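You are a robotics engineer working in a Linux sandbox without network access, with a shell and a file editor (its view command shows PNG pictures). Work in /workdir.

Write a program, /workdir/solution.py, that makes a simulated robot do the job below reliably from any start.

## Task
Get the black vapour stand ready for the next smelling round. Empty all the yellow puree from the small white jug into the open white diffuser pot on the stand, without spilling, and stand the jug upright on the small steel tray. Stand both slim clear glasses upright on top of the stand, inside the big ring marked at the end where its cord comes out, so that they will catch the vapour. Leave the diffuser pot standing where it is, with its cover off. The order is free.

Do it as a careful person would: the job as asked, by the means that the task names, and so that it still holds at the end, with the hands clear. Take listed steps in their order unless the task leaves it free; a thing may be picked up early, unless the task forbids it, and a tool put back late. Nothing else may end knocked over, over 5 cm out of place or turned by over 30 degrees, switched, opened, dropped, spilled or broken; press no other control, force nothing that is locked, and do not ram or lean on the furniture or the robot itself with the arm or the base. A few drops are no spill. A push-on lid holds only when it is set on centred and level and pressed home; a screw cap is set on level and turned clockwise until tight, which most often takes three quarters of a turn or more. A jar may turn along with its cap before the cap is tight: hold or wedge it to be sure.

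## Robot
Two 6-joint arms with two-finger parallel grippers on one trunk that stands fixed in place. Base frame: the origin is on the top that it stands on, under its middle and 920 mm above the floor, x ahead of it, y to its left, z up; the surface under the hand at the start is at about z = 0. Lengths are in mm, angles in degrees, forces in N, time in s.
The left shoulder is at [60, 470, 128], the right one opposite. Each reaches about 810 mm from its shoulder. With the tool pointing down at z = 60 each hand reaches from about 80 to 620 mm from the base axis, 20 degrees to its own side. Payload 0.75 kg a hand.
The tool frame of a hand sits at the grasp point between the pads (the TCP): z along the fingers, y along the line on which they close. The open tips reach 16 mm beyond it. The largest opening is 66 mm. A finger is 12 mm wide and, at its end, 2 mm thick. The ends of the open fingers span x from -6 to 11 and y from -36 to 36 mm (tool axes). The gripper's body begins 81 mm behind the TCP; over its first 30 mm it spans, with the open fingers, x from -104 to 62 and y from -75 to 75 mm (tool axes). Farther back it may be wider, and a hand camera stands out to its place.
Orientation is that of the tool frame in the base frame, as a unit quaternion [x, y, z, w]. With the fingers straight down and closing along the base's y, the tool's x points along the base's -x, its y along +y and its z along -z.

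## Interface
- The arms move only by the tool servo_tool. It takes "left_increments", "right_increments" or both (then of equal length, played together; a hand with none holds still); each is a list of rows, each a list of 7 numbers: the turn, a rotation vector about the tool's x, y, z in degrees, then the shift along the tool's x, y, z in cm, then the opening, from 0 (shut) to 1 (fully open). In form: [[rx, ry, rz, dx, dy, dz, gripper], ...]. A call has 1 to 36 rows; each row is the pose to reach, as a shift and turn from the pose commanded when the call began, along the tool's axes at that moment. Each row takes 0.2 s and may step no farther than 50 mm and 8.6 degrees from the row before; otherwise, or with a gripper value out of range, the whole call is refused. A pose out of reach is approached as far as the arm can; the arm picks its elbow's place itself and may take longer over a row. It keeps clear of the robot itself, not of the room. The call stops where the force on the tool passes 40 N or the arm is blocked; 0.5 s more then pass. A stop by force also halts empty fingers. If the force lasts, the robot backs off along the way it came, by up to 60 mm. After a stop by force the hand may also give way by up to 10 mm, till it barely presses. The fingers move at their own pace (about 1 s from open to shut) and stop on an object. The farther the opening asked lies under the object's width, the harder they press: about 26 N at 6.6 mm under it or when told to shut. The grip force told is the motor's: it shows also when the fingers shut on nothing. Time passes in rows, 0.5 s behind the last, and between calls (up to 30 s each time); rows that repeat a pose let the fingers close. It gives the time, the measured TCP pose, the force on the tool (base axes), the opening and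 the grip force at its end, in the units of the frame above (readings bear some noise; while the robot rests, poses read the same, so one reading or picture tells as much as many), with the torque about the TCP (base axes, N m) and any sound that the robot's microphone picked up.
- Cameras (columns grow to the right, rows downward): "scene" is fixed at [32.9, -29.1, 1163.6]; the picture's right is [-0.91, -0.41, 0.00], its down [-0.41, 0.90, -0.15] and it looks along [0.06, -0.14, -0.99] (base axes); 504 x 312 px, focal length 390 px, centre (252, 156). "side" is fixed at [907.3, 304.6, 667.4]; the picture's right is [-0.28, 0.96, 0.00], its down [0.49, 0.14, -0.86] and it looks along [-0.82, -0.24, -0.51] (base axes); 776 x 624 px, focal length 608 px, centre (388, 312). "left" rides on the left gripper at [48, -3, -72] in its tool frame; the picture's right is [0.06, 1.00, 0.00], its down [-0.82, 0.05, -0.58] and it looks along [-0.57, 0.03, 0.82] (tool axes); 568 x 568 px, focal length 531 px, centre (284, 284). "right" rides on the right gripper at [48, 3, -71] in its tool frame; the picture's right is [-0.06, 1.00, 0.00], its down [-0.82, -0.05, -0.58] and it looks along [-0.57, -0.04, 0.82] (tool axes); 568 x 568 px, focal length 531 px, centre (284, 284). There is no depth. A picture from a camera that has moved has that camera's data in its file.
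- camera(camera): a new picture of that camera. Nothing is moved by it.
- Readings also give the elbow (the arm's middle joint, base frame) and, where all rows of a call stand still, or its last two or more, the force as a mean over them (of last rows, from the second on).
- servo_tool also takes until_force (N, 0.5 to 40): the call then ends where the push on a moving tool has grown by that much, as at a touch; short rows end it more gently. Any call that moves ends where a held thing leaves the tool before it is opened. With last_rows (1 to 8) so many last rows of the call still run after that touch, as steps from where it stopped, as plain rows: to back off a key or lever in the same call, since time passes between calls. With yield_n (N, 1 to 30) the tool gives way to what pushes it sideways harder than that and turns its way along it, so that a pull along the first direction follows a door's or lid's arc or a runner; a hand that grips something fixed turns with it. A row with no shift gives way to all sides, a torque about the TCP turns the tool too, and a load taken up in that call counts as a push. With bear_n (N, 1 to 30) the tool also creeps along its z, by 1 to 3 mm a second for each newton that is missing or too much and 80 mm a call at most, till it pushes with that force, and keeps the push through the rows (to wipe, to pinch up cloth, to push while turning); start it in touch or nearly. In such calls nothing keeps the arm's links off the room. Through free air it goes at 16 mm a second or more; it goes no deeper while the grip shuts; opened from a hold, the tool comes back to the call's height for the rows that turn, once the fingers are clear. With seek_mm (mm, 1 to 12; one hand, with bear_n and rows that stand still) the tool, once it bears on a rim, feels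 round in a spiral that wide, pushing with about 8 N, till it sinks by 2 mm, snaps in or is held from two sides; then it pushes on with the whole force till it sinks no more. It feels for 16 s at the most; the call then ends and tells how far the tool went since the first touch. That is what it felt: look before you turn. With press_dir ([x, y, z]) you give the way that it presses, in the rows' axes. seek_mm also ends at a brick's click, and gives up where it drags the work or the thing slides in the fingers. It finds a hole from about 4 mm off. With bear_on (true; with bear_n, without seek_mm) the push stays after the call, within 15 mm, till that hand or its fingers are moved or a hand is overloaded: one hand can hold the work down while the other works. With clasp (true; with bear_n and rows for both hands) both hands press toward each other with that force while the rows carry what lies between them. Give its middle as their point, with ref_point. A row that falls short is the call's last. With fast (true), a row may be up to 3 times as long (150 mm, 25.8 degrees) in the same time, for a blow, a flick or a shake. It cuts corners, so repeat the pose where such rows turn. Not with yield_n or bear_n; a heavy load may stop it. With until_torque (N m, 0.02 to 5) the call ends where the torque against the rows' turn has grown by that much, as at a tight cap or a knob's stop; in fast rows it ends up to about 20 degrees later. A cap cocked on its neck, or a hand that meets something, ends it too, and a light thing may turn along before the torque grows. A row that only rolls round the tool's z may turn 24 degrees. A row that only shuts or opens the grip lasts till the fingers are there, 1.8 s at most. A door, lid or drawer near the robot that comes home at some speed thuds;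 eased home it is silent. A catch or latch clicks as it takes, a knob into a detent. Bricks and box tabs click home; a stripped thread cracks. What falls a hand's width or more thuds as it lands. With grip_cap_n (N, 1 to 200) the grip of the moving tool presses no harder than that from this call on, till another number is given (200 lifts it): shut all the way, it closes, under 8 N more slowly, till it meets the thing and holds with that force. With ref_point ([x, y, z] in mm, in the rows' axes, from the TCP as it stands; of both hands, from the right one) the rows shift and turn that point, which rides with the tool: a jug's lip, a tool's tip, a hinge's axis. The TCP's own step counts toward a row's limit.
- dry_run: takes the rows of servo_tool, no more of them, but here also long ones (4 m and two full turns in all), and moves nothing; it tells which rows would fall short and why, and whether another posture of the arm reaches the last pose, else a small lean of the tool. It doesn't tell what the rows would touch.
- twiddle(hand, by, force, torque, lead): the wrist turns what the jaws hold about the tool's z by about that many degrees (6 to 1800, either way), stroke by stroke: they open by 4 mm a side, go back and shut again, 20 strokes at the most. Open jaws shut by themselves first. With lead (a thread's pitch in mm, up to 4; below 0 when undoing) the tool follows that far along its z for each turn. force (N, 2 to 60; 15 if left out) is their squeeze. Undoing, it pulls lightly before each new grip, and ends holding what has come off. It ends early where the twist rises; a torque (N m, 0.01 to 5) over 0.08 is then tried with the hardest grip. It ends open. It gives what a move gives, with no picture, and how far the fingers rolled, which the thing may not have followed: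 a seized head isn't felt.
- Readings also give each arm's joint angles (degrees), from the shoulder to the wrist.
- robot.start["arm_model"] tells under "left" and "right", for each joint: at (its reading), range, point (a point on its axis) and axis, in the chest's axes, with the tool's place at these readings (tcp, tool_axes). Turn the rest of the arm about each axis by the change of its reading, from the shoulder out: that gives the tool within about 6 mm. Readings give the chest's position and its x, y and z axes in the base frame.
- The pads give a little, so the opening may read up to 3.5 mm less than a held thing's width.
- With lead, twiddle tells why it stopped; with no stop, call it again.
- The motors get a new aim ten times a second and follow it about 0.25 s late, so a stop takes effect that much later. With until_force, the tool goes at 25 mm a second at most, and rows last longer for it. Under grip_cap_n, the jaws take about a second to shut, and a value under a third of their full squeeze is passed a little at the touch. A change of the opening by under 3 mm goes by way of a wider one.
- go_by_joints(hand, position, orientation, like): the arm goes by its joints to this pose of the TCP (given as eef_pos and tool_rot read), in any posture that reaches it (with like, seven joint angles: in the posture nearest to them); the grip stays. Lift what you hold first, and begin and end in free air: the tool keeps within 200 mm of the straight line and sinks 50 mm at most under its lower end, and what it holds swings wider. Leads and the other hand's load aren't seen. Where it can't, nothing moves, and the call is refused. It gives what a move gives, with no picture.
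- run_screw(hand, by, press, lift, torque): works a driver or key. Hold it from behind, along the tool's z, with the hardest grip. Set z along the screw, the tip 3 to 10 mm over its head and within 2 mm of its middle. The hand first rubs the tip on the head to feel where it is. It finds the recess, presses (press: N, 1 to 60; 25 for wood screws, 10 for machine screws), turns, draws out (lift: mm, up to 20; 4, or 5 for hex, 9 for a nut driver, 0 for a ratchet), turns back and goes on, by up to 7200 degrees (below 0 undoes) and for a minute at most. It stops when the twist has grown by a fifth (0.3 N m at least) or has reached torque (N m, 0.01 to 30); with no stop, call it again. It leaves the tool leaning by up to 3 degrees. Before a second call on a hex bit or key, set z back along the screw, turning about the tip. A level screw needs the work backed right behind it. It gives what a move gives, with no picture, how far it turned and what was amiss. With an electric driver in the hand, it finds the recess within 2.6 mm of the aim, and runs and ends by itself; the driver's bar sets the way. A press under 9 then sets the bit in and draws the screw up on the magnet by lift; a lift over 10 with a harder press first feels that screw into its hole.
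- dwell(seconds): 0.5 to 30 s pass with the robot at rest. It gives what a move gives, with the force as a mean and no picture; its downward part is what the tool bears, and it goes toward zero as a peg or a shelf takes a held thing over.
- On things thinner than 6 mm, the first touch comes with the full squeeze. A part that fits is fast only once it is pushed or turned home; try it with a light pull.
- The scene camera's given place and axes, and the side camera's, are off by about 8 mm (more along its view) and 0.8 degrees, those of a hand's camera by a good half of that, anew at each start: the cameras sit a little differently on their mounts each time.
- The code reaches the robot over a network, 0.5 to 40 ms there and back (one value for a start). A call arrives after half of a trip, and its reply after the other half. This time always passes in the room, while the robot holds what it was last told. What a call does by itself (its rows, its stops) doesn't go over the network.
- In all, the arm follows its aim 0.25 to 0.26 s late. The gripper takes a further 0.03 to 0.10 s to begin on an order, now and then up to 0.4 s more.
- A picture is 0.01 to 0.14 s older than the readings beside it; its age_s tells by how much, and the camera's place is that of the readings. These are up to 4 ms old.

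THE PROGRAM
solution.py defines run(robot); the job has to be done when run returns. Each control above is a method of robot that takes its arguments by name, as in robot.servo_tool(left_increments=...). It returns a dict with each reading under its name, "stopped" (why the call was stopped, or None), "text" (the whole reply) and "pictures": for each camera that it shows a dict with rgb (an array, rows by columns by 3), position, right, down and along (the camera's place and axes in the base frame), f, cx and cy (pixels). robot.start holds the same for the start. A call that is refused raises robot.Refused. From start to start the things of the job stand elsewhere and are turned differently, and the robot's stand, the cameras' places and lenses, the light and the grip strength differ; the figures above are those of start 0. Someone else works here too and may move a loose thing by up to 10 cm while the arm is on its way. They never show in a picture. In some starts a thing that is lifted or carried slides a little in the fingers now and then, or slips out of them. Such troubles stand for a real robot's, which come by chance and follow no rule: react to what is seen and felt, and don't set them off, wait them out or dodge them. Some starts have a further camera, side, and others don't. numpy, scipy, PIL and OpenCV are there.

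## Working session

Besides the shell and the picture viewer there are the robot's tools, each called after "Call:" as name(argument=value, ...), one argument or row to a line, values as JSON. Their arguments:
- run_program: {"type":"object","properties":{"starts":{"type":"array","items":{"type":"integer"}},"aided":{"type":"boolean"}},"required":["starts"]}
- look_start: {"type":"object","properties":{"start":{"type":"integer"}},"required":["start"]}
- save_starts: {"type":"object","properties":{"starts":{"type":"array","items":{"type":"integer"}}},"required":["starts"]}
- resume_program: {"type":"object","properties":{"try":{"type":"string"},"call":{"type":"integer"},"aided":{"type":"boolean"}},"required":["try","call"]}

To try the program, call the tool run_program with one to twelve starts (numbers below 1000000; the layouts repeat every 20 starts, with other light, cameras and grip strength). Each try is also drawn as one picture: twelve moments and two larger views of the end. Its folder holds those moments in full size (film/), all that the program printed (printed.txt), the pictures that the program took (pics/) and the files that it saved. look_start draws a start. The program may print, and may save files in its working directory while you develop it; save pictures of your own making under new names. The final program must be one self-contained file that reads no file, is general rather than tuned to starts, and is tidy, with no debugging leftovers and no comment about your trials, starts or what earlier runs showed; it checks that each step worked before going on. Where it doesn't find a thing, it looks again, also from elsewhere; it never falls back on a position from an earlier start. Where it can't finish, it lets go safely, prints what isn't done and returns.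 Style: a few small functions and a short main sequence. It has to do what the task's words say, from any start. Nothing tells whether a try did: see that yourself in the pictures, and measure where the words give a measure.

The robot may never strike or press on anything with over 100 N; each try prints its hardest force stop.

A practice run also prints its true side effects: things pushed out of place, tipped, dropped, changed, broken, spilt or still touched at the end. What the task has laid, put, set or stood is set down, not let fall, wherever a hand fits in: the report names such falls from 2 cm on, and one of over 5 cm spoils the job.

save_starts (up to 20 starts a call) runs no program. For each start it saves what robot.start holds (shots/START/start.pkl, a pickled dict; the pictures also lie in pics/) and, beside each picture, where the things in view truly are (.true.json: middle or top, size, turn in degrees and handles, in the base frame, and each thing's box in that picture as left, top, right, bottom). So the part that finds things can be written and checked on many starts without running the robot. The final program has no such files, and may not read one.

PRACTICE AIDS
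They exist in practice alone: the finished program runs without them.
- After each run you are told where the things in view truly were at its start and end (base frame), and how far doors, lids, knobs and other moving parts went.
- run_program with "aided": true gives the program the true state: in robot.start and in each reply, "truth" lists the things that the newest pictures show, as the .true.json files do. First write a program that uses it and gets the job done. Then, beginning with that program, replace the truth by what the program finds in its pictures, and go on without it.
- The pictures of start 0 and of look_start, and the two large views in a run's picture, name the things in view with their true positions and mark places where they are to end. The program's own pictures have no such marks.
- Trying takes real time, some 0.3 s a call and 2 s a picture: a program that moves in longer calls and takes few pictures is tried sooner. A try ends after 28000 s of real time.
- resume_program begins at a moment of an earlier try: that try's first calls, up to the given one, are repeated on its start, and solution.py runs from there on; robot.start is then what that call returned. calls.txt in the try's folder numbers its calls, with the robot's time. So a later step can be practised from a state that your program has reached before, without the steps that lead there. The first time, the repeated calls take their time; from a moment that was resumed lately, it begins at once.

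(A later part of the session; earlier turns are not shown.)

```bash
cd /workdir && cat p3_vision.py
```

```text
# ---------------------------------------------------------------- finding things in pictures

def circle(radius, z, x=0., y=0.):
    angles = np.linspace(-np.pi, np.pi, 49)
    return np.stack([x + radius * np.cos(angles), y + radius * np.sin(angles), z + 0 * angles], -1)


def sides(length, width, z, corner=0):
    """The straight sides of a rectangle with cut corners."""
    halves = [(length, corner - width, z), (length, width - corner, z)], [(length - corner, width, z), (corner - length, width, z)]
    return [np.multiply(side, (s, s, 1)) for side in halves for s in (1, -1)]


def stroke(sort, width, weight, corners, parts=1):
    """A curve that shows on a thing, as points followed by a second point a little way on from each.

    It is a 'bright', 'dark' or either ('line') line of that width, a 'rim' round something darker, an 'edge', a 'step'
    from dark to light, or a patch of a tint. Corners with a fourth number show that far aside, as seen by the camera.
    """
    at = np.linspace(0, len(corners) - 1, (len(corners) - 1) * parts + 1)
    points = np.stack([np.interp(at, np.arange(len(corners)), c) for c in np.transpose(corners)], -1)
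    middles, along = (points[1:] + points[:-1]) / 2, np.diff(points, axis=0)
    return sort, width, weight, np.float32([middles, middles + along / norm(along, axis=1, keepdims=True)])


def outline(sort, width, weight, axis, radii, parts):
    """Both sides of a round thing."""
    return [stroke(sort, width, weight / 2, np.c_[axis, side * np.broadcast_to(radii, len(axis))], parts) for side in (-1, 1)]


def upright(*heights):
    return np.outer(heights, (0, 0, 1))


JUG_RIM = np.interp(np.abs(np.linspace(-180, 180, 49)), (0, 10, 20, 30, 45, 90, 180), (37, 35.2, 32, 29.6, 28.8, 29, 30.1))
HANDLE = np.array([(-39.5, 0, 88), (-50, 0, 89.5), (-60.5, 0, 85.6), (-67.9, 0, 78), (-71.3, 0, 68), (-69.8, 0, 58.4),
                   (-64.2, 0, 48.1), (-56.4, 0, 38.8), (-46.5, 0, 31.7)])
BODY, GIRTH = upright(20, 30, 45, 60, 75, 85), (38, 38, 36.3, 33.5, 30, 28.5)
RINGS = [(107, 0, 98.75), (107, 0, 86.1), (-104.15, -4.3, 98.75), (-104.15, -4.3, 86.1),
         (90.7, -30.9, 43.65), (90.7, -30.9, 16.3), (-79.3, -28.3, 43.65), (-79.3, -28.3, 16.3)]
CORD = [(235, 54, 20), (260, 73, 8), (280, 100, 3), (300, 126, 3), (320, 144, 3), (350, 155, 3)]
FINGER = [(12.2, 36.4, 5), (9.1, 34.5, 16)], [(7.7, 32.9, 17), (0, 32.9, 17)], [(-1.4, 33, 16), (-10.2, 34.7, -15)]
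LOOKS = {
    'pot': [stroke('bright', 3.2, 1, circle(34.2, 77.2)), stroke('yellow', 0, .3, circle(10, 55)[::8])],
    'jug': [stroke('rim', 3, 1, circle(JUG_RIM, 100)), stroke('bright', 11, .3, HANDLE[:5], 2),
            stroke('white', 0, .1, circle(27, 70)[::4])],
    'handle': outline('edge', 1, 2, HANDLE, 4.3, 3) + [stroke('bright', 9, .5, HANDLE[1:-1], 2)],
    'top handle': outline('edge', 1, 1, HANDLE[:5], 5.6, 3) + [stroke('rim', 3, .5, circle(JUG_RIM, 100))],
    'held handle': outline('edge', 1, 2, HANDLE[2:], 3.9, 4) + outline('edge', 1, 2, BODY[1:4], GIRTH[1:4], 5),
    'held jug': [stroke('rim', 3, 1, circle(JUG_RIM, 100)), stroke('bright', 11, .3, HANDLE[:4], 2),
                 *outline('edge', 2, .4, BODY, GIRTH, 2)],
    'glass': [stroke('dark', 1.3, 1, circle(16.3, 98)), *outline('edge', 1, .5, upright(95, 20), (16.5, 19.6), 10),
              stroke('edge', 1, .3, circle(19.6, 18))],
    'lying glass': [*outline('edge', 1, .8, upright(97, 18), (16.5, 19.6), 16), stroke('bright', 14, .6, upright(92, 10), 12),
                    *outline('line', 1, .4, upright(17, 1), (19.6, 16.3), 5), stroke('edge', 1.5, .4, circle(16, 0)),
                    stroke('dark', 2.5, .3, circle(15.6, .5))],
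    'tray': [stroke('edge', 2, .25, side, 6) for side in sides(62, 57, 4, 10)] + [
        stroke('line', 2, .25, side, 6) for side in sides(69, 64, 14, 14)] + [stroke('white', 0, .4, circle(45, 4)[::4])],
    'stand': [stroke('bright', 1, r / 200, circle(r * 1.002, PLATE, x, y)) for x, y, r in RINGS] + [
        stroke('edge', 2, .2, side, 10) for side in sides(215.5, 109, PLATE)] + [stroke('dark', 6, .5, CORD, 2)],
    'fingers': [stroke('step', .5, 1, np.multiply(edge, (1, side, 1))[::side], 8) for side in (-1, 1) for edge in FINGER],
}
FAINT = {'pot': .15, 'jug': .12, 'handle': .1, 'glass': .06, 'tray': .15, 'stand': .08, 'fingers': .3}  # contrast that counts half
STEP = {'pot': 5, 'jug': 6, 'glass': 3, 'lying glass': 6, 'tray': 9, 'stand': 8}  # of the search, in mm
TURN = {'pot': 0, 'jug': 15, 'glass': 0, 'lying glass': 6, 'tray': 10, 'stand': 4}  # and in degrees
SLACK = {'glass': .5, 'lying glass': .5}
LAID = shift(z=18.4) @ turn('y', 92.4) @ shift(z=-49.)  # a glass on its side


def contrast(sort, before, here, after):
    if sort in ('step', 'edge'):
        return (after - before).clip(0) if sort == 'step' else np.abs(after - before)
    if sort == 'rim':
        return (here - np.maximum(before, after - .25)).clip(0)
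    bright, dark = (here - np.maximum(before, after)).clip(0), (np.minimum(before, after) - here).clip(0)
    return bright * (sort != 'dark') + dark * (sort != 'bright')


class View:
    """One picture, with the pose of its camera."""

    def __init__(self, picture, camera, motors=None):
        self.camera, self.motors, self.rgb = camera, motors, picture['rgb']
        self.pose = self.told = np.vstack([np.transpose([picture[k] for k in ('right', 'down', 'along', 'position')]), (0, 0, 0, 1)])
        self.f, self.centre = picture['f'], np.float32([picture['cx'] - .5, picture['cy'] - .5])
        rgb = np.float32(self.rgb)
        self.light, self.clear, self.maps = np.log(rgb.mean(2) + 12), np.ones(rgb.shape[:2], np.float32), {}
        self.tints = {'yellow': (4 * (rgb[..., :2].min(2) - rgb[..., 2]) / (rgb.mean(2) + 20) - .4).clip(0, 1),
                      'white': (2 * (self.light - np.median(self.light))).clip(0, 1)}

    def corrected(self, errors):
        """The camera's true pose, given six joint offsets and six errors of its mount."""
        pose = self.told @ nudge(errors[..., 6:])
        if self.motors is None:
            return pose
        return forward(self.camera, self.motors + errors[..., :6]) @ inv(forward(self.camera, self.motors)) @ pose

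    def project(self, points):
        return self.f * points[..., :2] / np.maximum(points[..., 2:], 1) + self.centre

    def pixels(self, points):
        return self.project(apply(inv(self.pose), points))

    def ignore(self, outline):
        """Take no evidence from the part of the picture within the outline's points."""
        corners = np.int32(self.pixels(outline))
        cv2.polylines(cv2.fillPoly(self.clear, [corners], 0), [corners], True, 0, 12 if self.camera in SHOULDER else 1)

    def trace(self, relative, points):
        """Where a stroke's points lie in the picture, and the angles of its normals."""
        at, ahead = (apply(np.float32(relative), p[:, :3]) for p in points)
        if points.shape[2] > 3:
            aside = np.cross(at, ahead)
            aside /= norm(aside, axis=-1, keepdims=True) + 1e-9
            at, ahead = at + aside * points[0, :, 3:], ahead + aside * points[1, :, 3:]
        at, ahead = self.project(at), self.project(ahead)
        return at, np.arctan2(ahead[..., 0] - at[..., 0], at[..., 1] - ahead[..., 1])

    def scale(self, kind, relative):
        """Pixels to the mm on the thing."""
        return self.f / max(60., np.median(apply(relative, LOOKS[kind][0][3][0, :, :3].mean(0, keepdims=True))[..., 2]))

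    def blurred(self, width):
        """The spacing of samples across a line that many pixels wide, and the picture blurred to suit."""
        half = 1.5 ** max(1, round(np.log(.75 * width + .7) / np.log(1.5)))
        if half not in self.maps:
            self.maps[half] = cv2.GaussianBlur(self.light, (0, 0), .35 * half)
        return half, self.maps[half]

    def evidence(self, sort, width, faint, slack):
        """For each direction of the normal, a map of how well that sort of curve shows within `slack` pixels."""
        half, here = self.blurred(width)
        key = sort, half, faint
        if key not in self.maps:
            if sort in self.tints:
                maps = [self.tints[sort]]
            else:
                taps = [cv2.warpAffine(here, np.float32([[1, 0, half * np.cos(a)], [0, 1, half * np.sin(a)]]), here.shape[::-1],
                                       borderMode=cv2.BORDER_REPLICATE) for a in np.arange(16) * np.pi / 8]
                raw = [contrast(sort, taps[k], here, taps[k - 8]) for k in range(16 if sort in ('step', 'rim') else 8)]
                excess = (raw[k] - np.maximum(raw[k - 4], raw[(k + 4) % len(raw)]) for k in range(len(raw)))
                maps = (m / (np.abs(m) + faint) for m in excess)
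            self.maps[key] = [cv2.convertScaleAbs(m * self.clear, alpha=127, beta=127) for m in maps]
        if (key, slack) not in self.maps:
            disc = cv2.getStructuringElement(cv2.MORPH_ELLIPSE, (1 if sort in self.tints else 2 * slack + 1,) * 2)
            self.maps[key, slack] = maps = np.stack([cv2.dilate(m, disc) for m in self.maps[key]])
            maps[:, [0, -1]] = maps[:, :, [0, -1]] = 127
        return self.maps[key, slack]

    def score(self, kind, poses, tolerance):
        """How well the thing shows in each pose: about 0 for chance, 1 at best."""
        relative, total = inv(self.pose) @ poses, 0
        scale = self.scale(kind, relative[::50])
        for sort, width, weight, points in LOOKS[kind]:
            maps = self.evidence(sort, width * scale, FAINT[kind_of(kind)], round(tolerance * scale))
            at, normal = self.trace(relative, points[:, ::3] if tolerance > 3 and points.shape[1] > 40 else points)
            u, v = ((at[..., k] + .5).clip(0, maps.shape[2 - k] - 1).astype(int) for k in (0, 1))
            total = total + weight * maps[np.rint(normal * 8 / np.pi).astype(int) % len(maps), v, u].mean(-1)
        return total / 127 / sum(look[2] for look in LOOKS[kind]) - 1

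    def match(self, kind, relative, reach):
        """For each stroke, the lines in the picture on which its points should lie, and their weights."""
        steps = np.arange(-reach, reach + .1, .25)
        for sort, width, _, points in LOOKS[kind]:
            if sort not in self.tints:
                half, picture = self.blurred(width * self.scale(kind, relative))
                at, angle = self.trace(relative, points)
                normal = np.stack([np.cos(angle), np.sin(angle)], -1)
                clear, *taps = (cv2.remap(layer, np.float32(at[:, None] + normal[:, None] * (steps + d)[:, None]), None,
                                          cv2.INTER_LINEAR, borderValue=np.nan)
                                for layer, d in ((self.clear, 0), (picture, -half), (picture, 0), (picture, half)))
                profile = np.nan_to_num(clear * contrast(sort, *taps))
                peak = (profile * (1 - .5 * (steps / reach) ** 2)).argmax(1)
                top = profile[np.arange(len(at)), peak]
                crest = (profile - .6 * top[:, None]).clip(0) * (np.abs(steps - steps[peak, None]) <= half) + 1e-9
                offset = crest @ steps / crest.sum(1)
                weight = (top / (top + FAINT[kind_of(kind)])) ** 2 * (np.abs(offset) < reach - .3)
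                yield points, normal, (at * normal).sum(1) + offset, weight


def fit(sights, relatives, spread, reaches, seen_at=None, start=0.):
    """The parameters, of about the given spread, that lay things onto their pictures.

    Sights are pairs of a view and a kind; relatives gives the things' poses in those cameras for rows of parameters.
    """
    x, probe = start / np.maximum(spread, 1e-9), .05 * np.vstack([0 * spread, np.eye(len(spread))])
    for reach in reaches:
        poses, seen_at = seen_at or [pose[0] for pose in relatives(x[None] * spread)], None
        matches = [list(view.match(kind, pose, reach)) for (view, kind), pose in zip(sights, poses)]
        sureness = np.hstack([m[3] for found in matches for m in found])
        for _ in range(4):
            errors = np.hstack([(view.trace(pose, points)[0] * normal).sum(-1) - target
                                for (view, _), pose, found in zip(sights, relatives((x + probe) * spread), matches)
                                for points, normal, target, _ in found])
            typical = max(reach / 4, np.median(np.abs(errors[0])[sureness >= min(.1, sureness.max())]))
            slope, weights = (errors[1:] - errors[0]) / .05, sureness / (1 + (errors[0] / typical) ** 2)
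            x -= np.linalg.solve((slope * weights) @ slope.T + np.eye(len(x)), (slope * weights) @ errors[0] + x)
    return x * spread


def scores(views, kind, poses, tolerance=0.):
    chunks = np.array_split(poses, len(poses) // 2000 + 1)
    return np.mean([np.concatenate([view.score(kind, chunk, tolerance) for chunk in chunks]) for view in views], 0)


def refine(views, kind, pose, reach, pivot=np.eye(4)):
    """The score and pose of the best match within `reach`: mm along and degrees about the thing's axes at the pivot."""
    def moved(x):
        return pose @ pivot @ nudge(x) @ inv(pivot)

    counts = np.minimum(np.ceil(np.divide(reach, 1.5)), (8, 8, 8, 6, 6, 4)).astype(int)
    poses = moved(grid(*(np.linspace(-r, r, 2 * n + 1) for r, n in zip(reach, counts))))
    pose = poses[scores(views, kind, poses, max(.8, max(reach[:2]) / 11)).argmax()]
    pixels = max(2., 1.5 * max(view.scale(kind, inv(view.pose) @ pose) for view in views))
    pose = moved(fit([(view, kind) for view in views], lambda x: [inv(view.pose) @ moved(x) for view in views],
                     np.minimum(reach, (5., 5, 10, 5, 5, 5)), (1.5 * pixels, pixels)))
    return scores(views, kind, pose[None], SLACK.get(kind, 0.))[0], pose


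def track(sights, pose, spread, pivot):
    """The pose, within about `spread` of the given one, in which a thing best matches all its sights together."""
    def moved(x):
        return pose @ pivot @ nudge(x) @ inv(pivot)

    x, random = np.zeros((1, 6)), np.random.default_rng(0)
    for scatter in (1, .6, .4, .25, .15, .1):
        x = random.choice(x, 2000) + scatter * random.normal(0, spread, (2000, 6))
        merit = sum(view.score(kind, moved(x), 3 * scatter) for view, kind in sights) - .01 * ((x / spread) ** 2).sum(1)
        x = x[np.argsort(-merit)[:int(60 * scatter)]]
    return moved(x.mean(0))


def track_glass(view, pose, pivot):
    """The pose of a held glass, or None if it does not show."""
    seen = track([(view, 'glass')], pose, np.array([2, 1, 9, .7, 1, .7]), pivot)
    return seen if view.score('glass', seen[None], .5) > .33 else None


def track_jug(fixed, close, pose, pivot):
    """The pose of the held jug, near the given one or swung far about the pivot, or None if it does not show."""
    sights = [(view, 'held jug') for view in fixed] + [(close, 'held handle')]
    swings = pose @ pivot @ nudge(grid([0], [0], [0], *[range(-60, 61, 6)] * 3)) @ inv(pivot)
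    near = track(sights, pose, np.array([1.5, 3, 6, 12, 6, 6]), pivot)
    far = track(sights, swings[scores(fixed, 'held jug', swings, 5).argmax()], np.array([4., 4, 5, 6, 6, 6]), pivot)
    near_marks, far_marks = np.transpose([view.score(kind, np.stack([near, far]), .5) for view, kind in sights])
    if far_marks[:-1].max() > .42 and far_marks.sum() > near_marks.sum() + .2:
        return far
    if near_marks[:-1].max() > .45 or near_marks[-1] > .33:
        return near
    near = track(sights[-1:], pose, np.array([1.5, 3, 6, 8, 6, 6]), pivot)
    return near if close.score('held handle', near[None], .5) > .37 else None


def search(views, kind, spots, count=4, rise=0., yaw=None):
    """The best few (score, pose) of a thing that rests at one of the spots."""
    step, swing, rest = STEP[kind], TURN[kind], LAID if kind == 'lying glass' else np.eye(4)
    yaws = np.arange(0, 180 if kind == 'tray' else 360, swing or 360) if yaw is None else [yaw]
    rough = np.array([scores(views, kind, shift(*spots.T) @ turn('z', yaw) @ rest, .6 * step) for yaw in yaws])
    promise, found = rough.max(0), []
    for _ in range(count):
        k = promise.argmax()
        promise[norm(spots - spots[k], axis=1) < 4 * step] = -1
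        pose = shift(*spots[k]) @ turn('z', yaws[rough[:, k].argmax()]) @ rest
        found.append(refine(views, kind, pose, (step, step, rise, 0, 0, swing), inv(rest)))
    return sorted(found, key=lambda match: -match[0])


def calibrate(views, marks, things):
    """The poses of the things and each camera's errors, from views of the fingers, the stand and each view's marks."""
    cameras = sorted({view.camera for view in views})
    hand_spread, fixed_spread = [2, 2, 2, 4, 4, 4, 3, 3, 6, .3, .3, .3], [0] * 6 + [6, 6, 12, .6, .6, .6]
    spread = np.concatenate([[20, 20, 0, 0, 0, 5]] * len(things) + [hand_spread if c in SHOULDER else fixed_spread for c in cameras])
    sights, seen_at = [], []

    def unpack(x):
        moves, errors = np.split(x[..., :6 * len(things)], len(things), -1), np.split(x[..., 6 * len(things):], len(cameras), -1)
        return {name: things[name] @ nudge(move) for name, move in zip(things, moves)}, dict(zip(cameras, errors))

    def relatives(x):
        poses, errors = unpack(x)
        return [inv(view.told @ nudge(errors[view.camera][..., 6:])) @ forward(view.camera, view.motors) if kind == 'fingers'
                else inv(view.corrected(errors[view.camera])) @ poses[kind] for view, kind in sights]

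    def note(view, kind, least, score, pose):
        if score > least:
            sights.append((view, kind))
            seen_at.append(inv(view.pose) @ pose)

    for view, names in zip(views, marks):
        view.pose, heights = view.told, (0,) if view.motors is None else (-30, -15, 0, 15, 30)
        for name in names:
            spots = np.vstack([around(shift(z=z) @ things[name], 100, STEP[name]) for z in heights])
            note(view, name, .36, *search([view], name, spots, 3, max(heights) / 3, heading(things[name]))[0])
        if view.motors is not None:
            note(view, 'fingers', .4, *refine([view], 'fingers', forward(view.camera, view.motors), (12, 12, 14, 0, 0, 0)))
        view.maps.clear()
    marked, x = [sight for sight in sights if sight[1] != 'fingers'], fit(sights, relatives, spread, (6, 4), seen_at)
    (poses, errors), seen_at = unpack(x), relatives(x)
    for view in views:
        view.pose = view.corrected(errors[view.camera])
        note(view, 'stand', .12, *refine([view], 'stand', poses['stand'], (20, 20, 0, 0, 0, 3)))
        view.maps.clear()
    poses, errors = unpack(fit(sights, relatives, spread, (8, 6, 4, 2), seen_at, x))
    for view in views:
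        view.pose = view.corrected(errors[view.camera])
    agreeing = [view.camera for view, kind in marked if view.score(kind, poses[kind][None], 1.5) > .35]
    if len(agreeing) < len(marked) - 1 or min(map(agreeing.count, SHOULDER)) < 3:
        raise Trouble('the pictures of the pot and the jug do not agree')
    return poses, errors
```

```bash
cd /workdir && cat p4_arm.py
```

```text
# ---------------------------------------------------------------- moving the arms

STRETCHED = 30.  # the elbow's angle at which the soft arm is of no more use for fine work


class Cell:
    """The robot, and what is known of the things about it."""

    def __init__(self, robot):
        self.robot, self.reading, self.random = robot, robot.start, np.random.default_rng(0)
        self.fixed = [camera for camera in ('scene', 'side') if camera in robot.start['pictures']]
        self.errors = {camera: np.zeros(12) for camera in (*self.fixed, *SHOULDER)}
        self.things, self.handled, self.margin, self.overview = {'robot': np.eye(4)}, set(), 50, None
        self.arms = [Arm(self, hand) for hand in SHOULDER]

    def call(self, control, **arguments):
        try:
            self.reading = getattr(self.robot, control)(**arguments)
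        except self.robot.Refused as refusal:
            raise Trouble(f'{control} was refused: {refusal}') from None
        return self.reading['stopped']

    def view(self, camera, motors=None):
        view = View(self.robot.camera(camera=camera)['pictures'][camera], camera, motors)
        view.pose = view.corrected(self.errors[camera])
        return view

    def without(self, *names):
        return {name: pose for name, pose in self.things.items() if name not in names}


class Arm:
    """One arm. Its poses and joint angles are true ones: the joint offsets are taken off when it is commanded."""

    def __init__(self, cell, hand):
        self.cell, self.hand = cell, hand
        self.opening, self.held, self.errand = 1., None, None
        self.hold, self.grip, self.unsure = None, None, False  # the tool in its load's frame: as taken, and as last seen
        self.command, self.bias, self.shunned = self.told(), np.zeros(6), []

    def read(self, what):
        return self.cell.reading[f'{self.hand}_{what}']

    def motors(self):
        return np.delete(self.read('joint angles'), 2)

    def offsets(self):
        return self.cell.errors[self.hand][:6]

    def joints(self):
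        return self.motors() + self.offsets()

    def told(self):
        return nudge(np.r_[self.read('eef_pos'), Rotation.from_quat(self.read('tool_rot')).as_rotvec(True)])

    def pose(self):
        return forward(self.hand, self.joints()) @ inv(forward(self.hand, self.motors())) @ self.told()

    def view(self):
        view = self.cell.view(self.hand, self.motors())
        finger = np.vstack([(36, 46, -50), *FINGER, (-24.4, 37.4, -65), (0, 90, -65)]) + (0, self.read('grip_width') / 2 - 33, 0)
        for side in (-1, 1):
            view.ignore(apply(self.pose(), finger * (1, side, 1)))
        return view

    def other(self):
        return next(arm for arm in self.cell.arms if arm is not self)

    def room(self, q, gap=66., load=None, grip=None, without=(), other=PARKED, **margins):
        """The clearance in postures q, carrying the thing `load` by `grip`, with the other arm in posture `other`."""
        balls = BALLS[kind_of(load)] if load else np.empty((0, 4))
        if load:
            balls = np.c_[apply(inv(grip), balls[:, :3]), balls[:, 3]]
        forearm, tool = links(self.other().hand, other)
        wrist, palm = apply(tool, np.array([(0, 0, -HAND), (0, 0, -80)]))
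        rods = POLE + [(SHOULDER[self.other().hand], forearm[:3, 3], 50), (forearm[:3, 3], wrist, 45), (wrist, palm, 110)]
        return clearance(self.hand, q, self.cell.without(load, *without), rods, gap, balls, **margins)

    def postures(self, paths, **room):
        """Joint angles along tool paths for both bends of the wrist, and the least room on each path."""
        q = np.stack([inverse(self.hand, paths, bend) for bend in (1, -1)])
        jerk = np.abs(np.diff(q, axis=-2)).max((-1, -2), initial=0)
        steady = (jerk < 45) & (np.abs(q[..., 4]).min(-1) > 14) & ((q > LOWEST) & (q < HIGHEST)).all((-1, -2))
        for posture in self.shunned:
            steady &= np.abs(q - posture).max(-1).min(-1) > 10
        least = np.full(steady.shape, -99.)
        least[steady] = np.minimum(self.room(q[steady], **room), q[steady][..., 2] - STRETCHED).min(-1)
        return q, least

    def way_to(self, goal):
        """Postures that lead to the goal, with the load tilted no more than it must be."""
        def tilt(q):
            return np.degrees(np.arccos((forward(self.hand, q) @ inv(self.grip))[..., 2, 2].clip(-1, 1))) if self.held else 0

        def room(q):
            free = self.room(q, 66 * self.opening, self.held, self.grip, other=self.other().joints(), floor=CLUTTER, sag=16)
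            return np.where(tilt(q) > max(30, tilt(start) + 15, tilt(goal) + 15), -99, free)

        start = self.joints()
        return route(self.hand, start, goal, room, self.cell.margin, self.cell.random)

    def travel(self, goal):
        """Go to a posture above everything that stands on the table, the other arm having made way."""
        if np.abs(goal - PARKED).max() > 0 and np.abs(self.other().joints() - PARKED).max() > 12:
            self.other().travel(PARKED)
        self.go_along(self.way_to(goal))

    def go_along(self, path):
        for q in np.vstack([between(a, b, 40) for a, b in zip(path, path[1:])]):
            if abs(q[4]) > 6:
                self.swing(q - self.offsets())

    def swing(self, motors):
        """Turn the joints straight to these readings; by rows where the robot will not do it in one."""
        tool, self.bias = forward(self.hand, motors), np.zeros(6)
        try:
            stopped = self.cell.call('go_by_joints', hand=self.hand, position=tool[:3, 3].tolist(), like=np.insert(motors, 2, 0).tolist(),
                                     orientation=Rotation.from_matrix(tool[:3, :3]).as_quat().tolist())
        except Trouble:
            self.rows(np.vstack([line(self.command, self.told()), forward(self.hand, between(self.motors(), motors, 2))]))
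        else:
            self.command = tool
            self.watch(stopped)
        if np.abs(self.motors() - motors).max() > 25:
            raise Trouble(f'the {self.hand} arm has not come to its posture')

    def balk(self, reason):
        """Give up the move, and keep later ones away from this posture."""
        self.shunned.append(self.joints())
        raise Trouble(f'the {self.hand} hand {reason}')

    def watch(self, stopped):
        if stopped:
            self.command, self.bias = self.told(), np.zeros(6)
            self.balk(f'was stopped: {stopped}')

    def rows(self, commands, **options):
        for start in range(0, len(commands), 36):
            steps = difference(self.command, commands[start:start + 36])
            rows = np.c_[steps[:, 3:], steps[:, :3] / 10, np.full(len(steps), self.opening)]
            stopped = self.cell.call('servo_tool', **{f'{self.hand}_increments': rows.tolist()}, **options)
            self.command = commands[start:start + 36][-1]
            self.watch(stopped)

    def commands(self, poses):
        """What to command so that the soft arm gets to these poses."""
        commands = forward(self.hand, inverse(self.hand, poses, np.sign(self.joints()[4])) - self.offsets())
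        if np.isnan(commands).any():
            raise Trouble(f'a place is out of the {self.hand} arm\'s reach')
        commands[..., :3, 3] += self.bias[:3]
        commands[..., :3, :3] = nudge(self.bias)[:3, :3] @ commands[..., :3, :3]
        return commands

    def follow(self, poses):
        commands = self.commands(poses)
        self.rows(np.vstack([line(self.command, commands[0]), commands[1:]]))

    def slide(self, pose, mm=15.):
        self.rows(line(self.command, self.commands(pose), mm))

    def error(self, pose):
        """The shift and the turn, in base axes, from the tool to the pose."""
        return difference(self.pose(), pose).reshape(2, 3) @ self.pose()[:3, :3].T

    def settle(self, pose, within=1.5):
        """Lean the command against sag and friction till the tool is at the pose."""
        for _ in range(5):
            error = self.error(pose)
            if norm(error, axis=1).max() < within:
                return
            if error[0, 2] < -3 and self.read('wrist_force')[2] > 17:
                self.balk('has met something')
            self.bias = self.bias + .7 * error.ravel().clip(-15, 15)
            self.slide(pose)
        if norm(self.error(pose)[0]) > within + 6:
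            self.balk('does not get to its place')

    def brace(self):
        """Raise the command till the hand begins to rise, so that it does not sink when it is drawn back."""
        start = self.told()[2, 3]
        for _ in range(10):
            if self.told()[2, 3] < start + 1.5:
                self.rows(shift(z=4.) @ self.command[None])
        self.bias[2] = self.command[2, 3] - self.told()[2, 3]

    def jaws(self, opening):
        self.opening = opening
        self.rows(np.stack([self.command] * 3))
```

```bash
cd /workdir && sed -n 1,320p p5_job.py
```

```text
# ---------------------------------------------------------------- looking

EYE, GAZE = np.array([47., 0, -72]), np.array([-.454, 0, .891])  # a hand camera, and a line of sight between the fingers
TOP = {'pot': 77, 'jug': 100, 'glass': 98, 'tray': 4}
SURE = {'pot': .35, 'jug': .4, 'glass': .45, 'lying glass': .42, 'tray': .3, 'stand': .17,
        'handle': .35, 'top handle': .35}  # scores that chance hardly reaches


def viewpoints(arm, point):
    """Postures from which the hand's camera sees the point, and how poor the view from each is."""
    azimuth, pitch, distance = grid(range(0, 360, 15), (60, 75, 90, 105, 120), (240, 300, 370, 450)).T
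    tools = shift(*point) @ aim(azimuth, pitch) @ shift(*-(EYE + distance[:, None] * GAZE).T)
    q = inverse(arm.hand, tools, 1)
    rays = point + np.linspace(.2, 1, 12)[:, None] * (apply(tools, EYE[None]) - point)
    hidden = (30 - to_things(rays, arm.cell.things).min(1)).clip(0)
    usable = (arm.room(q, floor=CLUTTER) > arm.cell.margin) & (q[:, 4] > 12)
    return q[usable], (distance / 100 + np.abs(pitch - 100) / 20 + hidden / 8)[usable]


def look_at(cell, point, unlike=()):
    """A picture of the point by the hand that sees it best, and from elsewhere than the places `unlike`."""
    options = []
    for arm in cell.arms:
        q, costs = viewpoints(arm, point)
        costs += np.abs(q - arm.joints()).max(1) / 100 + cell.random.random(len(q)) / 2
        for eye in unlike:
            costs += (130 - apart(forward(arm.hand, q) @ shift(*EYE), eye)).clip(0) / 25
        options += [(cost, arm, posture) for cost, posture in zip(costs, q)]
    if options:
        _, arm, posture = min(options, key=lambda option: option[0])
        arm.travel(posture)
        return arm.view()


def covers(view, points):
    """Which points lie well within the picture, clear of the fingers and not too far off."""
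    u, v = np.moveaxis(view.pixels(points) - view.centre, -1, 0) / view.f
    rays = view.pose[:3, 3] - points
    return ((np.abs(u) < np.where(v < -.2, .44, .24)) & (np.abs(v) < .42)
            & (norm(rays, axis=1) < 480) & (rays[:, 2] > .55 * norm(rays, axis=1)))


def first_views(cell):
    """Pictures in which to seek the stand: from the fixed cameras, then from the hands, all round."""
    yield from map(cell.view, cell.fixed)
    for x, y in grid((300, -200, 50), (0, -250, 250)):
        yield look_at(cell, np.array([x, y, POT_RIM]))


def find_stand(cell):
    """Roughly where the pot and the stand under it are."""
    for view in filter(None, first_views(cell)):
        for _, pot in search([view], 'pot', around(shift(z=PLATE), 700, STEP['pot']), 4, 0 if view.motors is None else 25)[:2]:
            score, stand = search([view], 'stand', around(pot @ shift(z=-PLATE), 215, STEP['stand']))[0]
            if score > SURE['stand']:
                return shift(*pot[:2, 3], PLATE), shift(z=-stand[2, 3]) @ stand
    raise Trouble('the stand with the pot was not seen')


def take_bearings(cell):
    """Find the pot and the stand, and by looking at pot and jug from varied postures, the errors of arms and cameras."""
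    cell.things['pot'], cell.things['stand'] = find_stand(cell)
    views = [cell.view(camera) for camera in cell.fixed]
    rough = {'pot': cell.things['pot'], 'stand': cell.things['stand'], 'jug': search(views, 'jug', table_spots(cell, 'jug'))[0][1]}
    marks = [('pot', 'jug')] * len(views)
    for arm in reversed(cell.arms):
        visited = [arm.joints()]
        for name in ('pot', 'pot', 'pot', 'pot', 'jug', 'jug'):
            q, poorness = viewpoints(arm, rough[name][:3, 3] + (0, 0, TOP[name]))
            if len(q):
                novelty = norm((q[:, None] - visited) * (1, 1, 1, 1.5, 1.5, .3), axis=2).min(1)
                visited.append(q[(novelty - 14 * poorness + cell.random.normal(0, 5, len(q))).argmax()])
                arm.travel(visited[-1])
                views.append(cell.view(arm.hand, arm.motors()))
                marks.append([name])
    poses, errors = calibrate(views, marks, rough)
    cell.things.update(pot=poses['pot'], stand=poses['stand'])
    cell.errors.update(errors)
    cell.margin, cell.overview = 25, views[:len(cell.fixed)]


def on_plate(cell, points):
    return (np.abs(apply(inv(cell.things['stand']), points)[:, :2]) < (215, 110)).all(1)


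def on_table(cell, points):
    return apply(inv(cell.things['stand']), points)[:, 1] > -400


def on_tray(cell, points):
    return (np.abs(apply(inv(cell.things.get('tray', shift(9e3))), points)[:, :2]) < (62, 57)).all(1)


def free_spots(cell, name, near, reach):
    """Places on table, tray or stand, within reach of `near`, where the thing could be standing."""
    spots = around(near, reach, STEP[kind_of(name)])
    spots[:, 2] = np.where(on_plate(cell, spots) & (kind_of(name) == 'glass'), PLATE, TRAY_FLOOR * on_tray(cell, spots))
    return spots[to_things(spots + (0, 0, 20), cell.without(name, 'tray', 'jug' if name == 'tray' else name)) > 15]


def table_spots(cell, name):
    """The free spots on the robot's side of the table."""
    spots = free_spots(cell, name, cell.things['stand'] @ shift(100, -150), 600)
    return spots[on_table(cell, spots)]


def is_standing(pose):
    return pose[2, 2] > .5


def recognise(view, looks, spots):
    """The best match at the spots: its score in terms of a sure one, and its pose."""
    matches = []
    for look in looks:
        _, thinned = np.unique((spots - spots[0] + .5) // STEP[look], axis=0, return_index=True)
        score, pose = search([view], look, spots[thinned])[0]
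        matches.append((score / SURE[look], pose))
        if matches[-1][0] > 1.3:
            break
    return max(matches, key=lambda match: match[0])


def examine(cell, name, looks, view, spots):
    """The thing's pose and a picture of it, if it is at one of the spots; in doubt a second picture has to agree."""
    kind = kind_of(name)
    sureness, pose = recognise(view, looks, spots)
    if sureness > 1.3 and is_standing(pose) and norm(pose[:3, 3] - spots[0]) < 40:
        return pose, view
    if sureness > .8:
        middle = pose if is_standing(pose) else pose @ inv(LAID)
        view = look_at(cell, middle[:3, 3] + (0, 0, TOP[kind] if is_standing(pose) else 20), [view.pose])
        again, seen = recognise(view, looks, around(middle, 30, STEP[kind])) if view else (0, pose)
        if again + sureness > 2 and apart(seen, pose) < 10:
            return seen, view


def seek(cell, name, looks, spots):
    """Look at the spots in their order, starting over from elsewhere and going farther each time."""
    top, eyes = (0, 0, TOP[kind_of(name)]), []
    for pictures in (3, 8, 30):
        left, earlier = spots, list(eyes)
        while len(left) and len(eyes) < len(earlier) + pictures:
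            view, seen = look_at(cell, left[0] + top, earlier), norm(left - left[0], axis=1) < 40
            if view:
                eyes.append(view.pose)
                seen |= covers(view, left + top)
                found = examine(cell, name, looks, view, left[seen])
                if found:
                    return found
            left = left[~seen]
    raise Trouble(f'the {name} was not seen')


def find(cell, name):
    """Find a thing, from where it last was outward, else where the fixed cameras suggest; gives a picture of it."""
    kind, last = kind_of(name), cell.things.pop(name, None)
    spots = table_spots(cell, name)
    if last is None:
        hints = search(cell.overview, kind, spots[spots[:, 2] < PLATE], 8)
        order = np.min([norm(spots - pose[:3, 3], axis=1) + 12 * k for k, (_, pose) in enumerate(hints)], 0)
    else:
        order = norm(spots[:, :2] - last[:2, 3], axis=1)
    looks = [kind] + ['lying glass'] * (kind == 'glass' and name in cell.handled)
    cell.things[name], view = seek(cell, name, looks, spots[order.argsort()])
    return view


def glance(cell, name):
    """Follow a big thing with the fixed cameras; gives whether it has been moved."""
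    kind, last = kind_of(name), cell.things[name]
    views = [cell.view(camera) for camera in cell.fixed]
    for view, arm in product(views, cell.arms):
        if arm.held:
            view.ignore(apply(arm.pose() @ inv(arm.grip), circle(42, 100)))
    score, pose = search(views, kind, around(last, 130, STEP[kind]))[0]
    if apart(pose, last) > 8 and score > max(.9 * SURE[kind], refine(views, kind, last, (4, 4, 0, 0, 0, 0))[0] + .08):
        cell.things[name] = pose
    return apart(cell.things[name], last) > 0


# ---------------------------------------------------------------- picking up and setting down

BACK, HIGH, LIFT = 80., 200., 165.  # how far a hand backs off, and how high it and its load then rise
OPENING, WIDTH = {'jug': .5, 'glass': 1.}, {'jug': (5, 18), 'glass': (27, 41)}
ENOUGH, AMPLE = 5., 20.  # clearances
YAW, JUG_FOOT = np.arange(0, 360, 10.), 32.


def raised(poses, height):
    return shift(z=(height - poses[..., 2, 3]).clip(0)) @ poses


def way_in(tools):
    """The tool's way down from above, and in along its own axis."""
    before = tools @ shift(z=-BACK)
    return np.stack([raised(before, HIGH), raised(before, HIGH - 50), before, tools @ shift(z=-BACK / 2), tools], -3)


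def lean_of(arm):
    """The tilt that the load has when the hand is held as it was at the grasp."""
    x, y, z = (arm.hold @ inv(arm.grip))[2, :3]
    return np.array([0, 0, 0, y, -x, 0]) * np.degrees(np.arccos(min(z, 1))) / max(np.hypot(x, y), 1e-9)


def rocked(lean):
    """The pose of a jug that leans on the edge of its foot."""
    edge = shift(*JUG_FOOT * np.array([lean[4], -lean[3]]) / max(norm(lean), 1e-9))
    return edge @ nudge(lean) @ inv(edge)


def righted(grip, lean):
    """The grip once a leaning thing has turned upright between the fingers."""
    return shift(*grip[:3, 3]) @ nudge(lean) @ shift(*-grip[:3, 3]) @ grip


def access(arm, name, places, grip, lean=np.zeros(6)):
    """For each bend of the wrist and place: the room to take or leave the thing there, and the postures above it."""
    gap = 66 * OPENING[kind_of(name)]
    empty, room = arm.postures(way_in(places @ righted(grip, lean)), gap=gap, without=[name])
    places = places @ rocked(lean)
    ups = np.stack([shift(z=35.) @ places, raised(places, LIFT - 50), raised(places, LIFT)], -3) @ grip
    loaded, loaded_room = arm.postures(ups, gap=gap / 2, load=name, grip=grip)
    return np.minimum(room, loaded_room), empty[..., 0, :], loaded[..., -1, :]


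def best(merits):
    return np.unravel_index(merits.argmax(), merits.shape)


def sight(arm, name, place, grip):
    """Where the thing before the hand now is; trouble if it has left its place."""
    look, reach, pivot = 'glass', (12, 12, 0, 0, 0, 0), np.eye(4)
    if not is_standing(place):
        look, reach, pivot = 'lying glass', (0, 12, 0, 0, 0, 6), inv(LAID)
    elif name == 'jug':
        look, reach = ('handle', (12, 0, 9, 0, 0, 0)) if grip[2, 2] > -.7 else ('top handle', (6, 12, 0, 0, 0, 0))
    score, seen = refine([arm.view()], look, place, reach, pivot)
    if score < .7 * SURE[look] or apart(seen, place) > 11:
        raise Trouble(f'the {name} is not seen where it was')
    return seen


def grasp(arm, name, place, grip, above):
    """Come down by the posture `above`, make sure the thing is still at its place, and shut the fingers on it."""
    arm.travel(above)
    if name == 'jug' and glance(arm.cell, name):
        raise Trouble('the jug has been moved')
    arm.errand = name, place @ grip
    arm.cell.handled.add(name)
    arm.jaws(OPENING[kind_of(name)])
    for back, mm in ((BACK, 20), (35., 12)):
        arm.slide(place @ grip @ shift(z=-back), mm)
        arm.settle(place @ grip @ shift(z=-back), 3)
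        place = sight(arm, name, place, grip)
    arm.slide(place @ grip, 7)
    arm.settle(place @ grip, 2)
    reached = inv(place) @ arm.pose()
    arm.hold = arm.grip = reached @ shift(y=difference(reached, grip)[1])
    arm.unsure = False
    arm.jaws(0)
    arm.held, arm.cell.things[name] = name, place
    check_hold(arm)


def holds(arm):
    narrow, wide = WIDTH[kind_of(arm.held)]
    return narrow < arm.read('grip_width') < wide


def check_hold(arm):
    if not holds(arm):
        raise Trouble(f'the {arm.held} is not in the fingers')


def lift(arm):
    place = arm.pose() @ inv(arm.grip)
    arm.slide(shift(z=30.) @ place @ arm.grip, 6)
    check_hold(arm)
    arm.slide(raised(place, LIFT) @ arm.grip)
    check_hold(arm)


def set_down(arm, place, leeway):
    """Lower the load till the place bears it: the hand then stops sinking and feels a push."""
    tool, level = place @ arm.grip, 48.
    arm.errand = arm.held, tool
    arm.slide(shift(z=level) @ tool)
    check_hold(arm)
    free = arm.read('wrist_force')[2]
    for _ in range(25):
        error = arm.error(tool)
        height, step = -error[0, 2], np.clip(-error[0, 2] - 13, 4, 12)
        if height < -leeway:
            break
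        if height > 16:
            free = max(free, arm.read('wrist_force')[2])
        if height > 5:
            arm.bias[:2] += .5 * error[0, :2].clip(-6, 6)
        level -= step
        arm.slide(shift(z=level) @ tool, 3)
        if arm.read('wrist_force')[2] > free + 4 and height + arm.error(tool)[0, 2] < .75 * step:
            return check_hold(arm)
    raise Trouble(f'the {arm.held} met no ground')


def let_go(arm):
    """Open the fingers, back out the way they came and rise."""
    name, tool = arm.errand
    if arm.held:
        arm.cell.things[name], tool = arm.pose() @ inv(arm.grip), arm.pose()
    arm.jaws(OPENING[kind_of(name)])
    arm.held, arm.errand, arm.bias, way = None, None, np.zeros(6), way_in(tool)
    if arm.pose()[2, 3] < way[0, 2, 3] - 15:
        if name == 'jug':
            arm.brace()
        arm.slide(way[2], 10)
        arm.slide(way[0], 20)
        arm.settle(way[0], 10)
    arm.jaws(1.)
```

```bash
cd /workdir && sed -n 321,625p p5_job.py
```

```text
def carry(arm, room, postures, dislikes=0.):
    """Carry the load upright to the best roomy posture, a new one if it did not show in this; gives that one's index."""
    effort = np.abs(postures - arm.joints()).max(-1) / 15
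    merit = np.where(room > ENOUGH, room.clip(max=AMPLE) - dislikes - effort - 10 * (arm.unsure & (effort < 1.5)), -999)
    for _ in range(4):
        k = best(merit)
        if merit[k] > -999:
            try:
                path = arm.way_to(postures[k])
            except Trouble:
                merit[np.abs(postures - postures[k]).max(-1) < 30] = -999
            else:
                arm.go_along(path)
                check_hold(arm)
                return k[1]
    raise Trouble(f'the {arm.held} cannot be brought to its place')


def feel(arm):
    """See how the load now lies in the fingers; gives whether it has shifted much."""
    pose, pivot = arm.pose() @ inv(arm.grip), shift(*arm.grip[:3, 3])
    if arm.held == 'jug':
        seen = track_jug([arm.cell.view(camera) for camera in arm.cell.fixed], arm.view(), pose, pivot)
    else:
        seen = track_glass(arm.view(), pose, pivot)
    arm.unsure = seen is None and arm.held == 'jug'
    if seen is None:
        return False
    arm.grip = inv(seen) @ arm.pose()
    return np.abs(difference(pose @ pivot, seen @ pivot)).max() > 7


def landing(arm, places, dislikes):
    """Carry the load to above the best place at which it can land; gives that place and how the load will lean."""
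    leans = np.outer((0, .3, .6, 1) if arm.held == 'jug' else [0], lean_of(arm))
    room, _, above = (np.concatenate(part, 1) for part in zip(*(access(arm, arm.held, places, arm.grip, lean) for lean in leans)))
    k = carry(arm, room, above, (np.zeros(len(places)) + dislikes + norm(leans, axis=1)[:, None] / 1.5).ravel())
    return places[k % len(places)], leans[k // len(places)]


def put(arm, places, dislikes=0.):
    """Set the load down on one of the places; a jug that has to land on its edge is then drawn upright."""
    for _ in range(4):
        place, lean = landing(arm, places, dislikes)
        if not (feel(arm) or arm.unsure):
            break
    set_down(arm, place @ rocked(lean), 16 + norm(lean))
    if norm(lean) > 4:
        arm.grip = righted(arm.grip, lean)
        arm.slide(place @ arm.grip, 4)
    let_go(arm)


def spare_places(cell, name, near, rest=np.eye(4)):
    """Free places on the table about `near`, and how little each is liked."""
    spots = around(shift(*near[:2, 3]), 250, 40)
    spots = spots[(to_things(spots, cell.without(name)) > 60) & on_table(cell, spots)]
    places = (shift(*spots.T)[:, None] @ turn('z', YAW[::3])).reshape(-1, 4, 4)
    return places @ rest, apart(places, near) / 20 + 8 * cell.random.random(len(places))


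def recover(cell):
    """Set what is still held down where it was or on a free place nearby, and get the hands clear."""
    for arm in cell.arms:
        if arm.held and holds(arm):
            if (arm.pose() @ inv(arm.grip))[2, 3] < LIFT - 40:
                lift(arm)
            was = cell.things[arm.held]
            places, dislikes = spare_places(cell, arm.held, was, np.eye(4) if is_standing(was) else LAID)
            put(arm, np.vstack([was[None], places]), np.r_[0, dislikes])
        elif arm.errand:
            let_go(arm)


# ---------------------------------------------------------------- the jug

LIP, TILTS = np.array([39., 0, 99]), np.arange(0, 131, 5.)
# One finger through the handle, and how little each hold is liked: the steeper, the lower in the loop and the less firm.
HOLDS = [(shift(-71, 0, height) @ aim(90 * side, pitch) @ shift(-2, 0, 3), dislike)
         for side in (1, -1) for pitch, height, dislike in ((16, 65, 0), (22, 63.5, 6), (28, 62, 20))]
PINCHES = [shift(-55, 0, 88) @ aim(0, pitch) @ turn('z', roll) for pitch in (90, 70, 105, 50) for roll in (0, 180)]


def pouring(pot, leans, azimuths):
    """The jug's poses as it tips about its lip, which comes down over the pot's mouth."""
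    height = np.interp(TILTS, (0, 45, 70, 140), (150, 62, 27, 22)) + POT_RIM
    back = np.interp(TILTS, (0, 45, 70, 100, 140), (52, 22, 12, 8, 0))
    lips = shift(*pot[:2, 3]) @ turn('z', azimuths)[..., None, :, :] @ shift(-back, 0, height) @ turn('y', TILTS)
    return lips @ turn('x', leans)[..., None, :, :] @ shift(*-LIP)


def pour_access(arm, grip, leans, azimuths):
    """For each bend and way of pouring: the room for it, and the posture in which it begins."""
    tools = pouring(arm.cell.things['pot'], leans, azimuths)[:, ::2] @ grip
    q, room = arm.postures(tools, gap=12, load='jug', grip=grip, without=['pot'])
    room = np.minimum(room, arm.postures(tools, gap=12, without=['jug'])[1])
    return np.fmin(room, (q[..., 2].min(-1) - STRETCHED) / 2), q[..., 0, :]


def tray_places(cell):
    return shift(*cell.things['tray'][:2, 3], TRAY_FLOOR) @ turn('z', YAW)


def jug_holds(cell, places):
    """For each arm and hold: the merit of taking the jug at the places, given that it must pour and reach the tray."""
    for arm, (grip, dislike) in product(cell.arms, HOLDS):
        later = np.minimum(pour_access(arm, grip, 0., YAW)[0].max(1), access(arm, 'jug', tray_places(cell), grip)[0].max(1))
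        room, above, _ = access(arm, 'jug', places, grip)
        stretch = (norm((places @ grip)[:, :2, 3] - SHOULDER[arm.hand][:2], axis=1) - 500).clip(0)
        merit = min(later.max(), AMPLE) - 2 * (AMPLE - room).clip(0) - dislike - 3 * (later < AMPLE)[:, None] - stretch / 10
        yield np.where(np.minimum(room, later.max()) > ENOUGH, merit, -99), arm, grip, above


def turn_jug(cell, least):
    """Pinch the top of the handle and slide the jug round till a hold has the least merit; gives False if there is no way."""
    jug = cell.things['jug']
    moves = grid((0, -45, 45), (0, -45, 45), [0], [0], [0], range(-150, 151, 15))
    places = jug @ nudge(moves)
    merits = np.max([merit for merit, *_ in jug_holds(cell, places)], (0, 1)) - norm(moves * (.12, .12, 0, 0, 0, .04), axis=1)
    for k in np.argsort(-merits)[:min(40, (merits > max(least, -50)).sum())]:
        path = jug @ nudge(np.outer(np.linspace(0, 1, 10), moves[k]))
        for arm in cell.arms:
            for grip in PINCHES:
                q, room = arm.postures(way_in(path[[0, -1]] @ grip), gap=33, without=['jug'])
                room = np.minimum(room.min(1), arm.postures(path @ grip, gap=12, load='jug', grip=grip, floor=-50)[1])
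                if room.max() > 2 * ENOUGH:
                    grasp(arm, 'jug', jug, grip, q[room.argmax(), 0, 0])
                    arm.follow(jug @ nudge(np.outer(np.linspace(0, 1, 36), moves[k])) @ arm.grip)
                    let_go(arm)
                    return True
    return False


def take_jug(cell):
    """Take the jug by its handle, turning it first where that gains a much better hold."""
    for gain in (6.5, 15, 999):
        merit, arm, grip, above = max(jug_holds(cell, cell.things['jug'][None]), key=lambda option: option[0].max())
        if merit.max() + gain > AMPLE or not turn_jug(cell, merit.max() + gain):
            break
        find(cell, 'jug')
    if merit.max() < -50:
        raise Trouble('no hand can take the jug')
    grasp(arm, 'jug', cell.things['jug'], grip, above[best(merit)])
    lift(arm)
    return arm


def firm_grip(arm):
    """The grip on the jug, provided that it is fit for pouring."""
    if norm(difference(arm.hold, arm.grip)[3:]) > 25:
        raise Trouble('the jug has swung in the fingers')
    return arm.grip


def pour(cell, arm):
    """Tip the jug over the pot stage by stage, let it drain, and right it again whatever happens."""
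    ways = grid((0, -9, 9, -18, 18), YAW)
    for _ in range(4):
        way = ways[carry(arm, *pour_access(arm, firm_grip(arm), *ways.T), np.abs(ways[:, 0]) * 1.5)]
        if not any([feel(arm), glance(cell, 'pot'), arm.unsure]):
            break
    if arm.unsure:
        raise Trouble('it was not seen how the jug lies in the fingers')
    jugs, grip, done = pouring(cell.things['pot'], *way), firm_grip(arm), 0
    try:
        for end in np.searchsorted(TILTS, (5, 30, 50, *range(65, 140, 10))):
            arm.follow(jugs[done:end] @ grip)
            done = end
            check_hold(arm)
            if TILTS[end - 1] in (45, 60):
                feel(arm)
                grip = firm_grip(arm)
            arm.settle(jugs[end - 1] @ grip, 5)
        cell.call('dwell', seconds=6)
    finally:
        arm.bias[2] = max(arm.bias[2], 0) + 15
        arm.follow(jugs[done::-1] @ grip)


def is_full(view, jug):
    """Whether puree shows on the jug's floor, in a picture from above."""
    mouth = np.zeros(view.light.shape, np.uint8)
    cv2.fillPoly(mouth, [np.int32(view.pixels(apply(jug, circle(25, 100))))], 1)
    return view.tints['yellow'][mouth > 0].mean() > .08


def serve_jug(cell):
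    """Look at the jug and do what it still needs; gives whether it was done already."""
    if 'tray' not in cell.things or glance(cell, 'tray'):
        find(cell, 'tray')
    full = is_full(find(cell, 'jug'), cell.things['jug'])
    if not full and apart(cell.things['jug'], cell.things['tray']) < 28:
        return True
    arm = take_jug(cell)
    feel(arm)
    if full:
        pour(cell, arm)
    glance(cell, 'tray')
    put(arm, tray_places(cell))
    return False


# ---------------------------------------------------------------- the glasses

GLASS_GRIPS = [(shift(z=72) @ aim(0, pitch) @ turn('z', roll) @ shift(-3), (90 - pitch) / 6 + roll / 90)
               for pitch in (90, 75, 60, 45) for roll in (0, 180)]
LYING_GRIPS = [(shift(-6, 0, z) @ aim(0, pitch) @ turn('z', roll), abs(pitch - 40) / 6 + abs(z - 60) / 8)
               for z, pitch, roll in product((60, 45, 75, 25), (40, 55, 25, 10, 0, -25, -45), (0, 180))]
GLASS_YAW = np.arange(0, 360, 20.)


def ring_places(cell, name):
    """Places for a glass well inside the ring, clear of what stands there, and how little each is liked."""
    ring = cell.things['stand'] @ RING
    radius, angle = grid((0, 30, 48, 56, 63, 71), range(0, 360, 20)).T
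    spots = ring @ turn('z', angle) @ shift(radius)
    gap = to_things(spots[:, None, :3, 3] + (0, 0, 40), cell.without(name, 'stand'))[:, 0] - 20
    keep = (gap > 10) & ((radius > 0) | (angle == 0))
    dislike = np.interp(radius, (48, 63, 71), (0, 4, 15)) + (25 - gap).clip(0) / 3
    return (spots[keep, None] @ turn('z', GLASS_YAW)).reshape(-1, 4, 4), np.repeat(dislike[keep], len(GLASS_YAW))


def laying_places(cell, name):
    """Places to lay a fallen glass on, from which a hand can stand it up."""
    places, dislikes = spare_places(cell, name, cell.things[name], LAID)
    room = np.max([access(arm, name, places, grip)[0] for arm in cell.arms for grip, _ in LYING_GRIPS[:2]], (0, 1))
    return places[room > ENOUGH + 2], dislikes[room > ENOUGH + 2]


def move_glass(cell, name, places, dislikes):
    """Bring the glass to one of the places by the best arm and grip; gives False if there is none."""
    glass, options = cell.things[name], []
    picks, grips = (glass @ turn('z', GLASS_YAW), GLASS_GRIPS) if is_standing(glass) else (glass[None], LYING_GRIPS)
    for arm in cell.arms:
        for grip, dislike in grips:
            room, above, _ = access(arm, name, picks, grip)
            if room.max() > ENOUGH and AMPLE - dislike > max([option[0] for option in options], default=-99):
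                later = access(arm, name, places, grip)[0]
                later = np.where(later > ENOUGH, later.clip(max=AMPLE) - dislikes, -999).max(1, initial=-999)
                merit = (room.clip(max=AMPLE) + later[:, None]) / 2 - dislike - np.abs(above[..., [3, 5]]).sum(-1) / 100
                merit = np.where(room > ENOUGH, merit + cell.random.random(), -999)
                options.append((merit.max(), arm, grip, picks[best(merit)[1]], above[best(merit)]))
    merit, arm, grip, pick, above = max(options, key=lambda option: option[0], default=[-999] * 5)
    if merit > -99:
        grasp(arm, name, pick, grip, above)
        lift(arm)
        put(arm, places, dislikes)
    return merit > -99


def serve_glass(cell, name):
    """Look at the glass and stand it in the ring, or else somewhere handier; gives whether it stood there already."""
    find(cell, name)
    glass, ring = cell.things[name], cell.things['stand'] @ RING
    if is_standing(glass) and apart(glass, ring) < 78 and glass[2, 3] > PLATE / 2:
        return True
    if not (move_glass(cell, name, *ring_places(cell, name)) or move_glass(cell, name, *spare_places(cell, name, ring))
            or move_glass(cell, name, *laying_places(cell, name))):
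        raise Trouble(f'no hand can take the {name}')
    return False


# ---------------------------------------------------------------- the job

GLASSES = 'first glass', 'second glass'
GOALS = [('empty the jug and stand it on the tray', serve_jug)] + [
    (f'stand the {name} in the ring', serve_glass, name) for name in GLASSES]


def survey(cell):
    if not cell.overview:
        take_bearings(cell)
    for name in ('tray', 'jug', *GLASSES):
        if name not in cell.things:
            find(cell, name)
    return True


def park(cell):
    for arm in cell.arms:
        arm.travel(PARKED)
    return True


def achieve(cell, goal, step, *arguments):
    """Repeat a step till it reports that its goal is met, getting out of any trouble in between."""
    for _ in range(5):
        try:
            recover(cell)
            if step(cell, *arguments):
                return True
        except Trouble as trouble:
            print(f'{goal}: {trouble}')
    return False


def run(robot):
    cell, undone = Cell(robot), [goal[0] for goal in GOALS]
    if achieve(cell, 'find the things', survey):
        for _ in ('do', 'check'):
            undone = [goal[0] for goal in GOALS if not achieve(cell, *goal)]
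    if not achieve(cell, 'get the hands clear', park):
        undone.append('get the hands clear')
    print('Not done: ' + '; '.join(undone) if undone else 'All done.')
```

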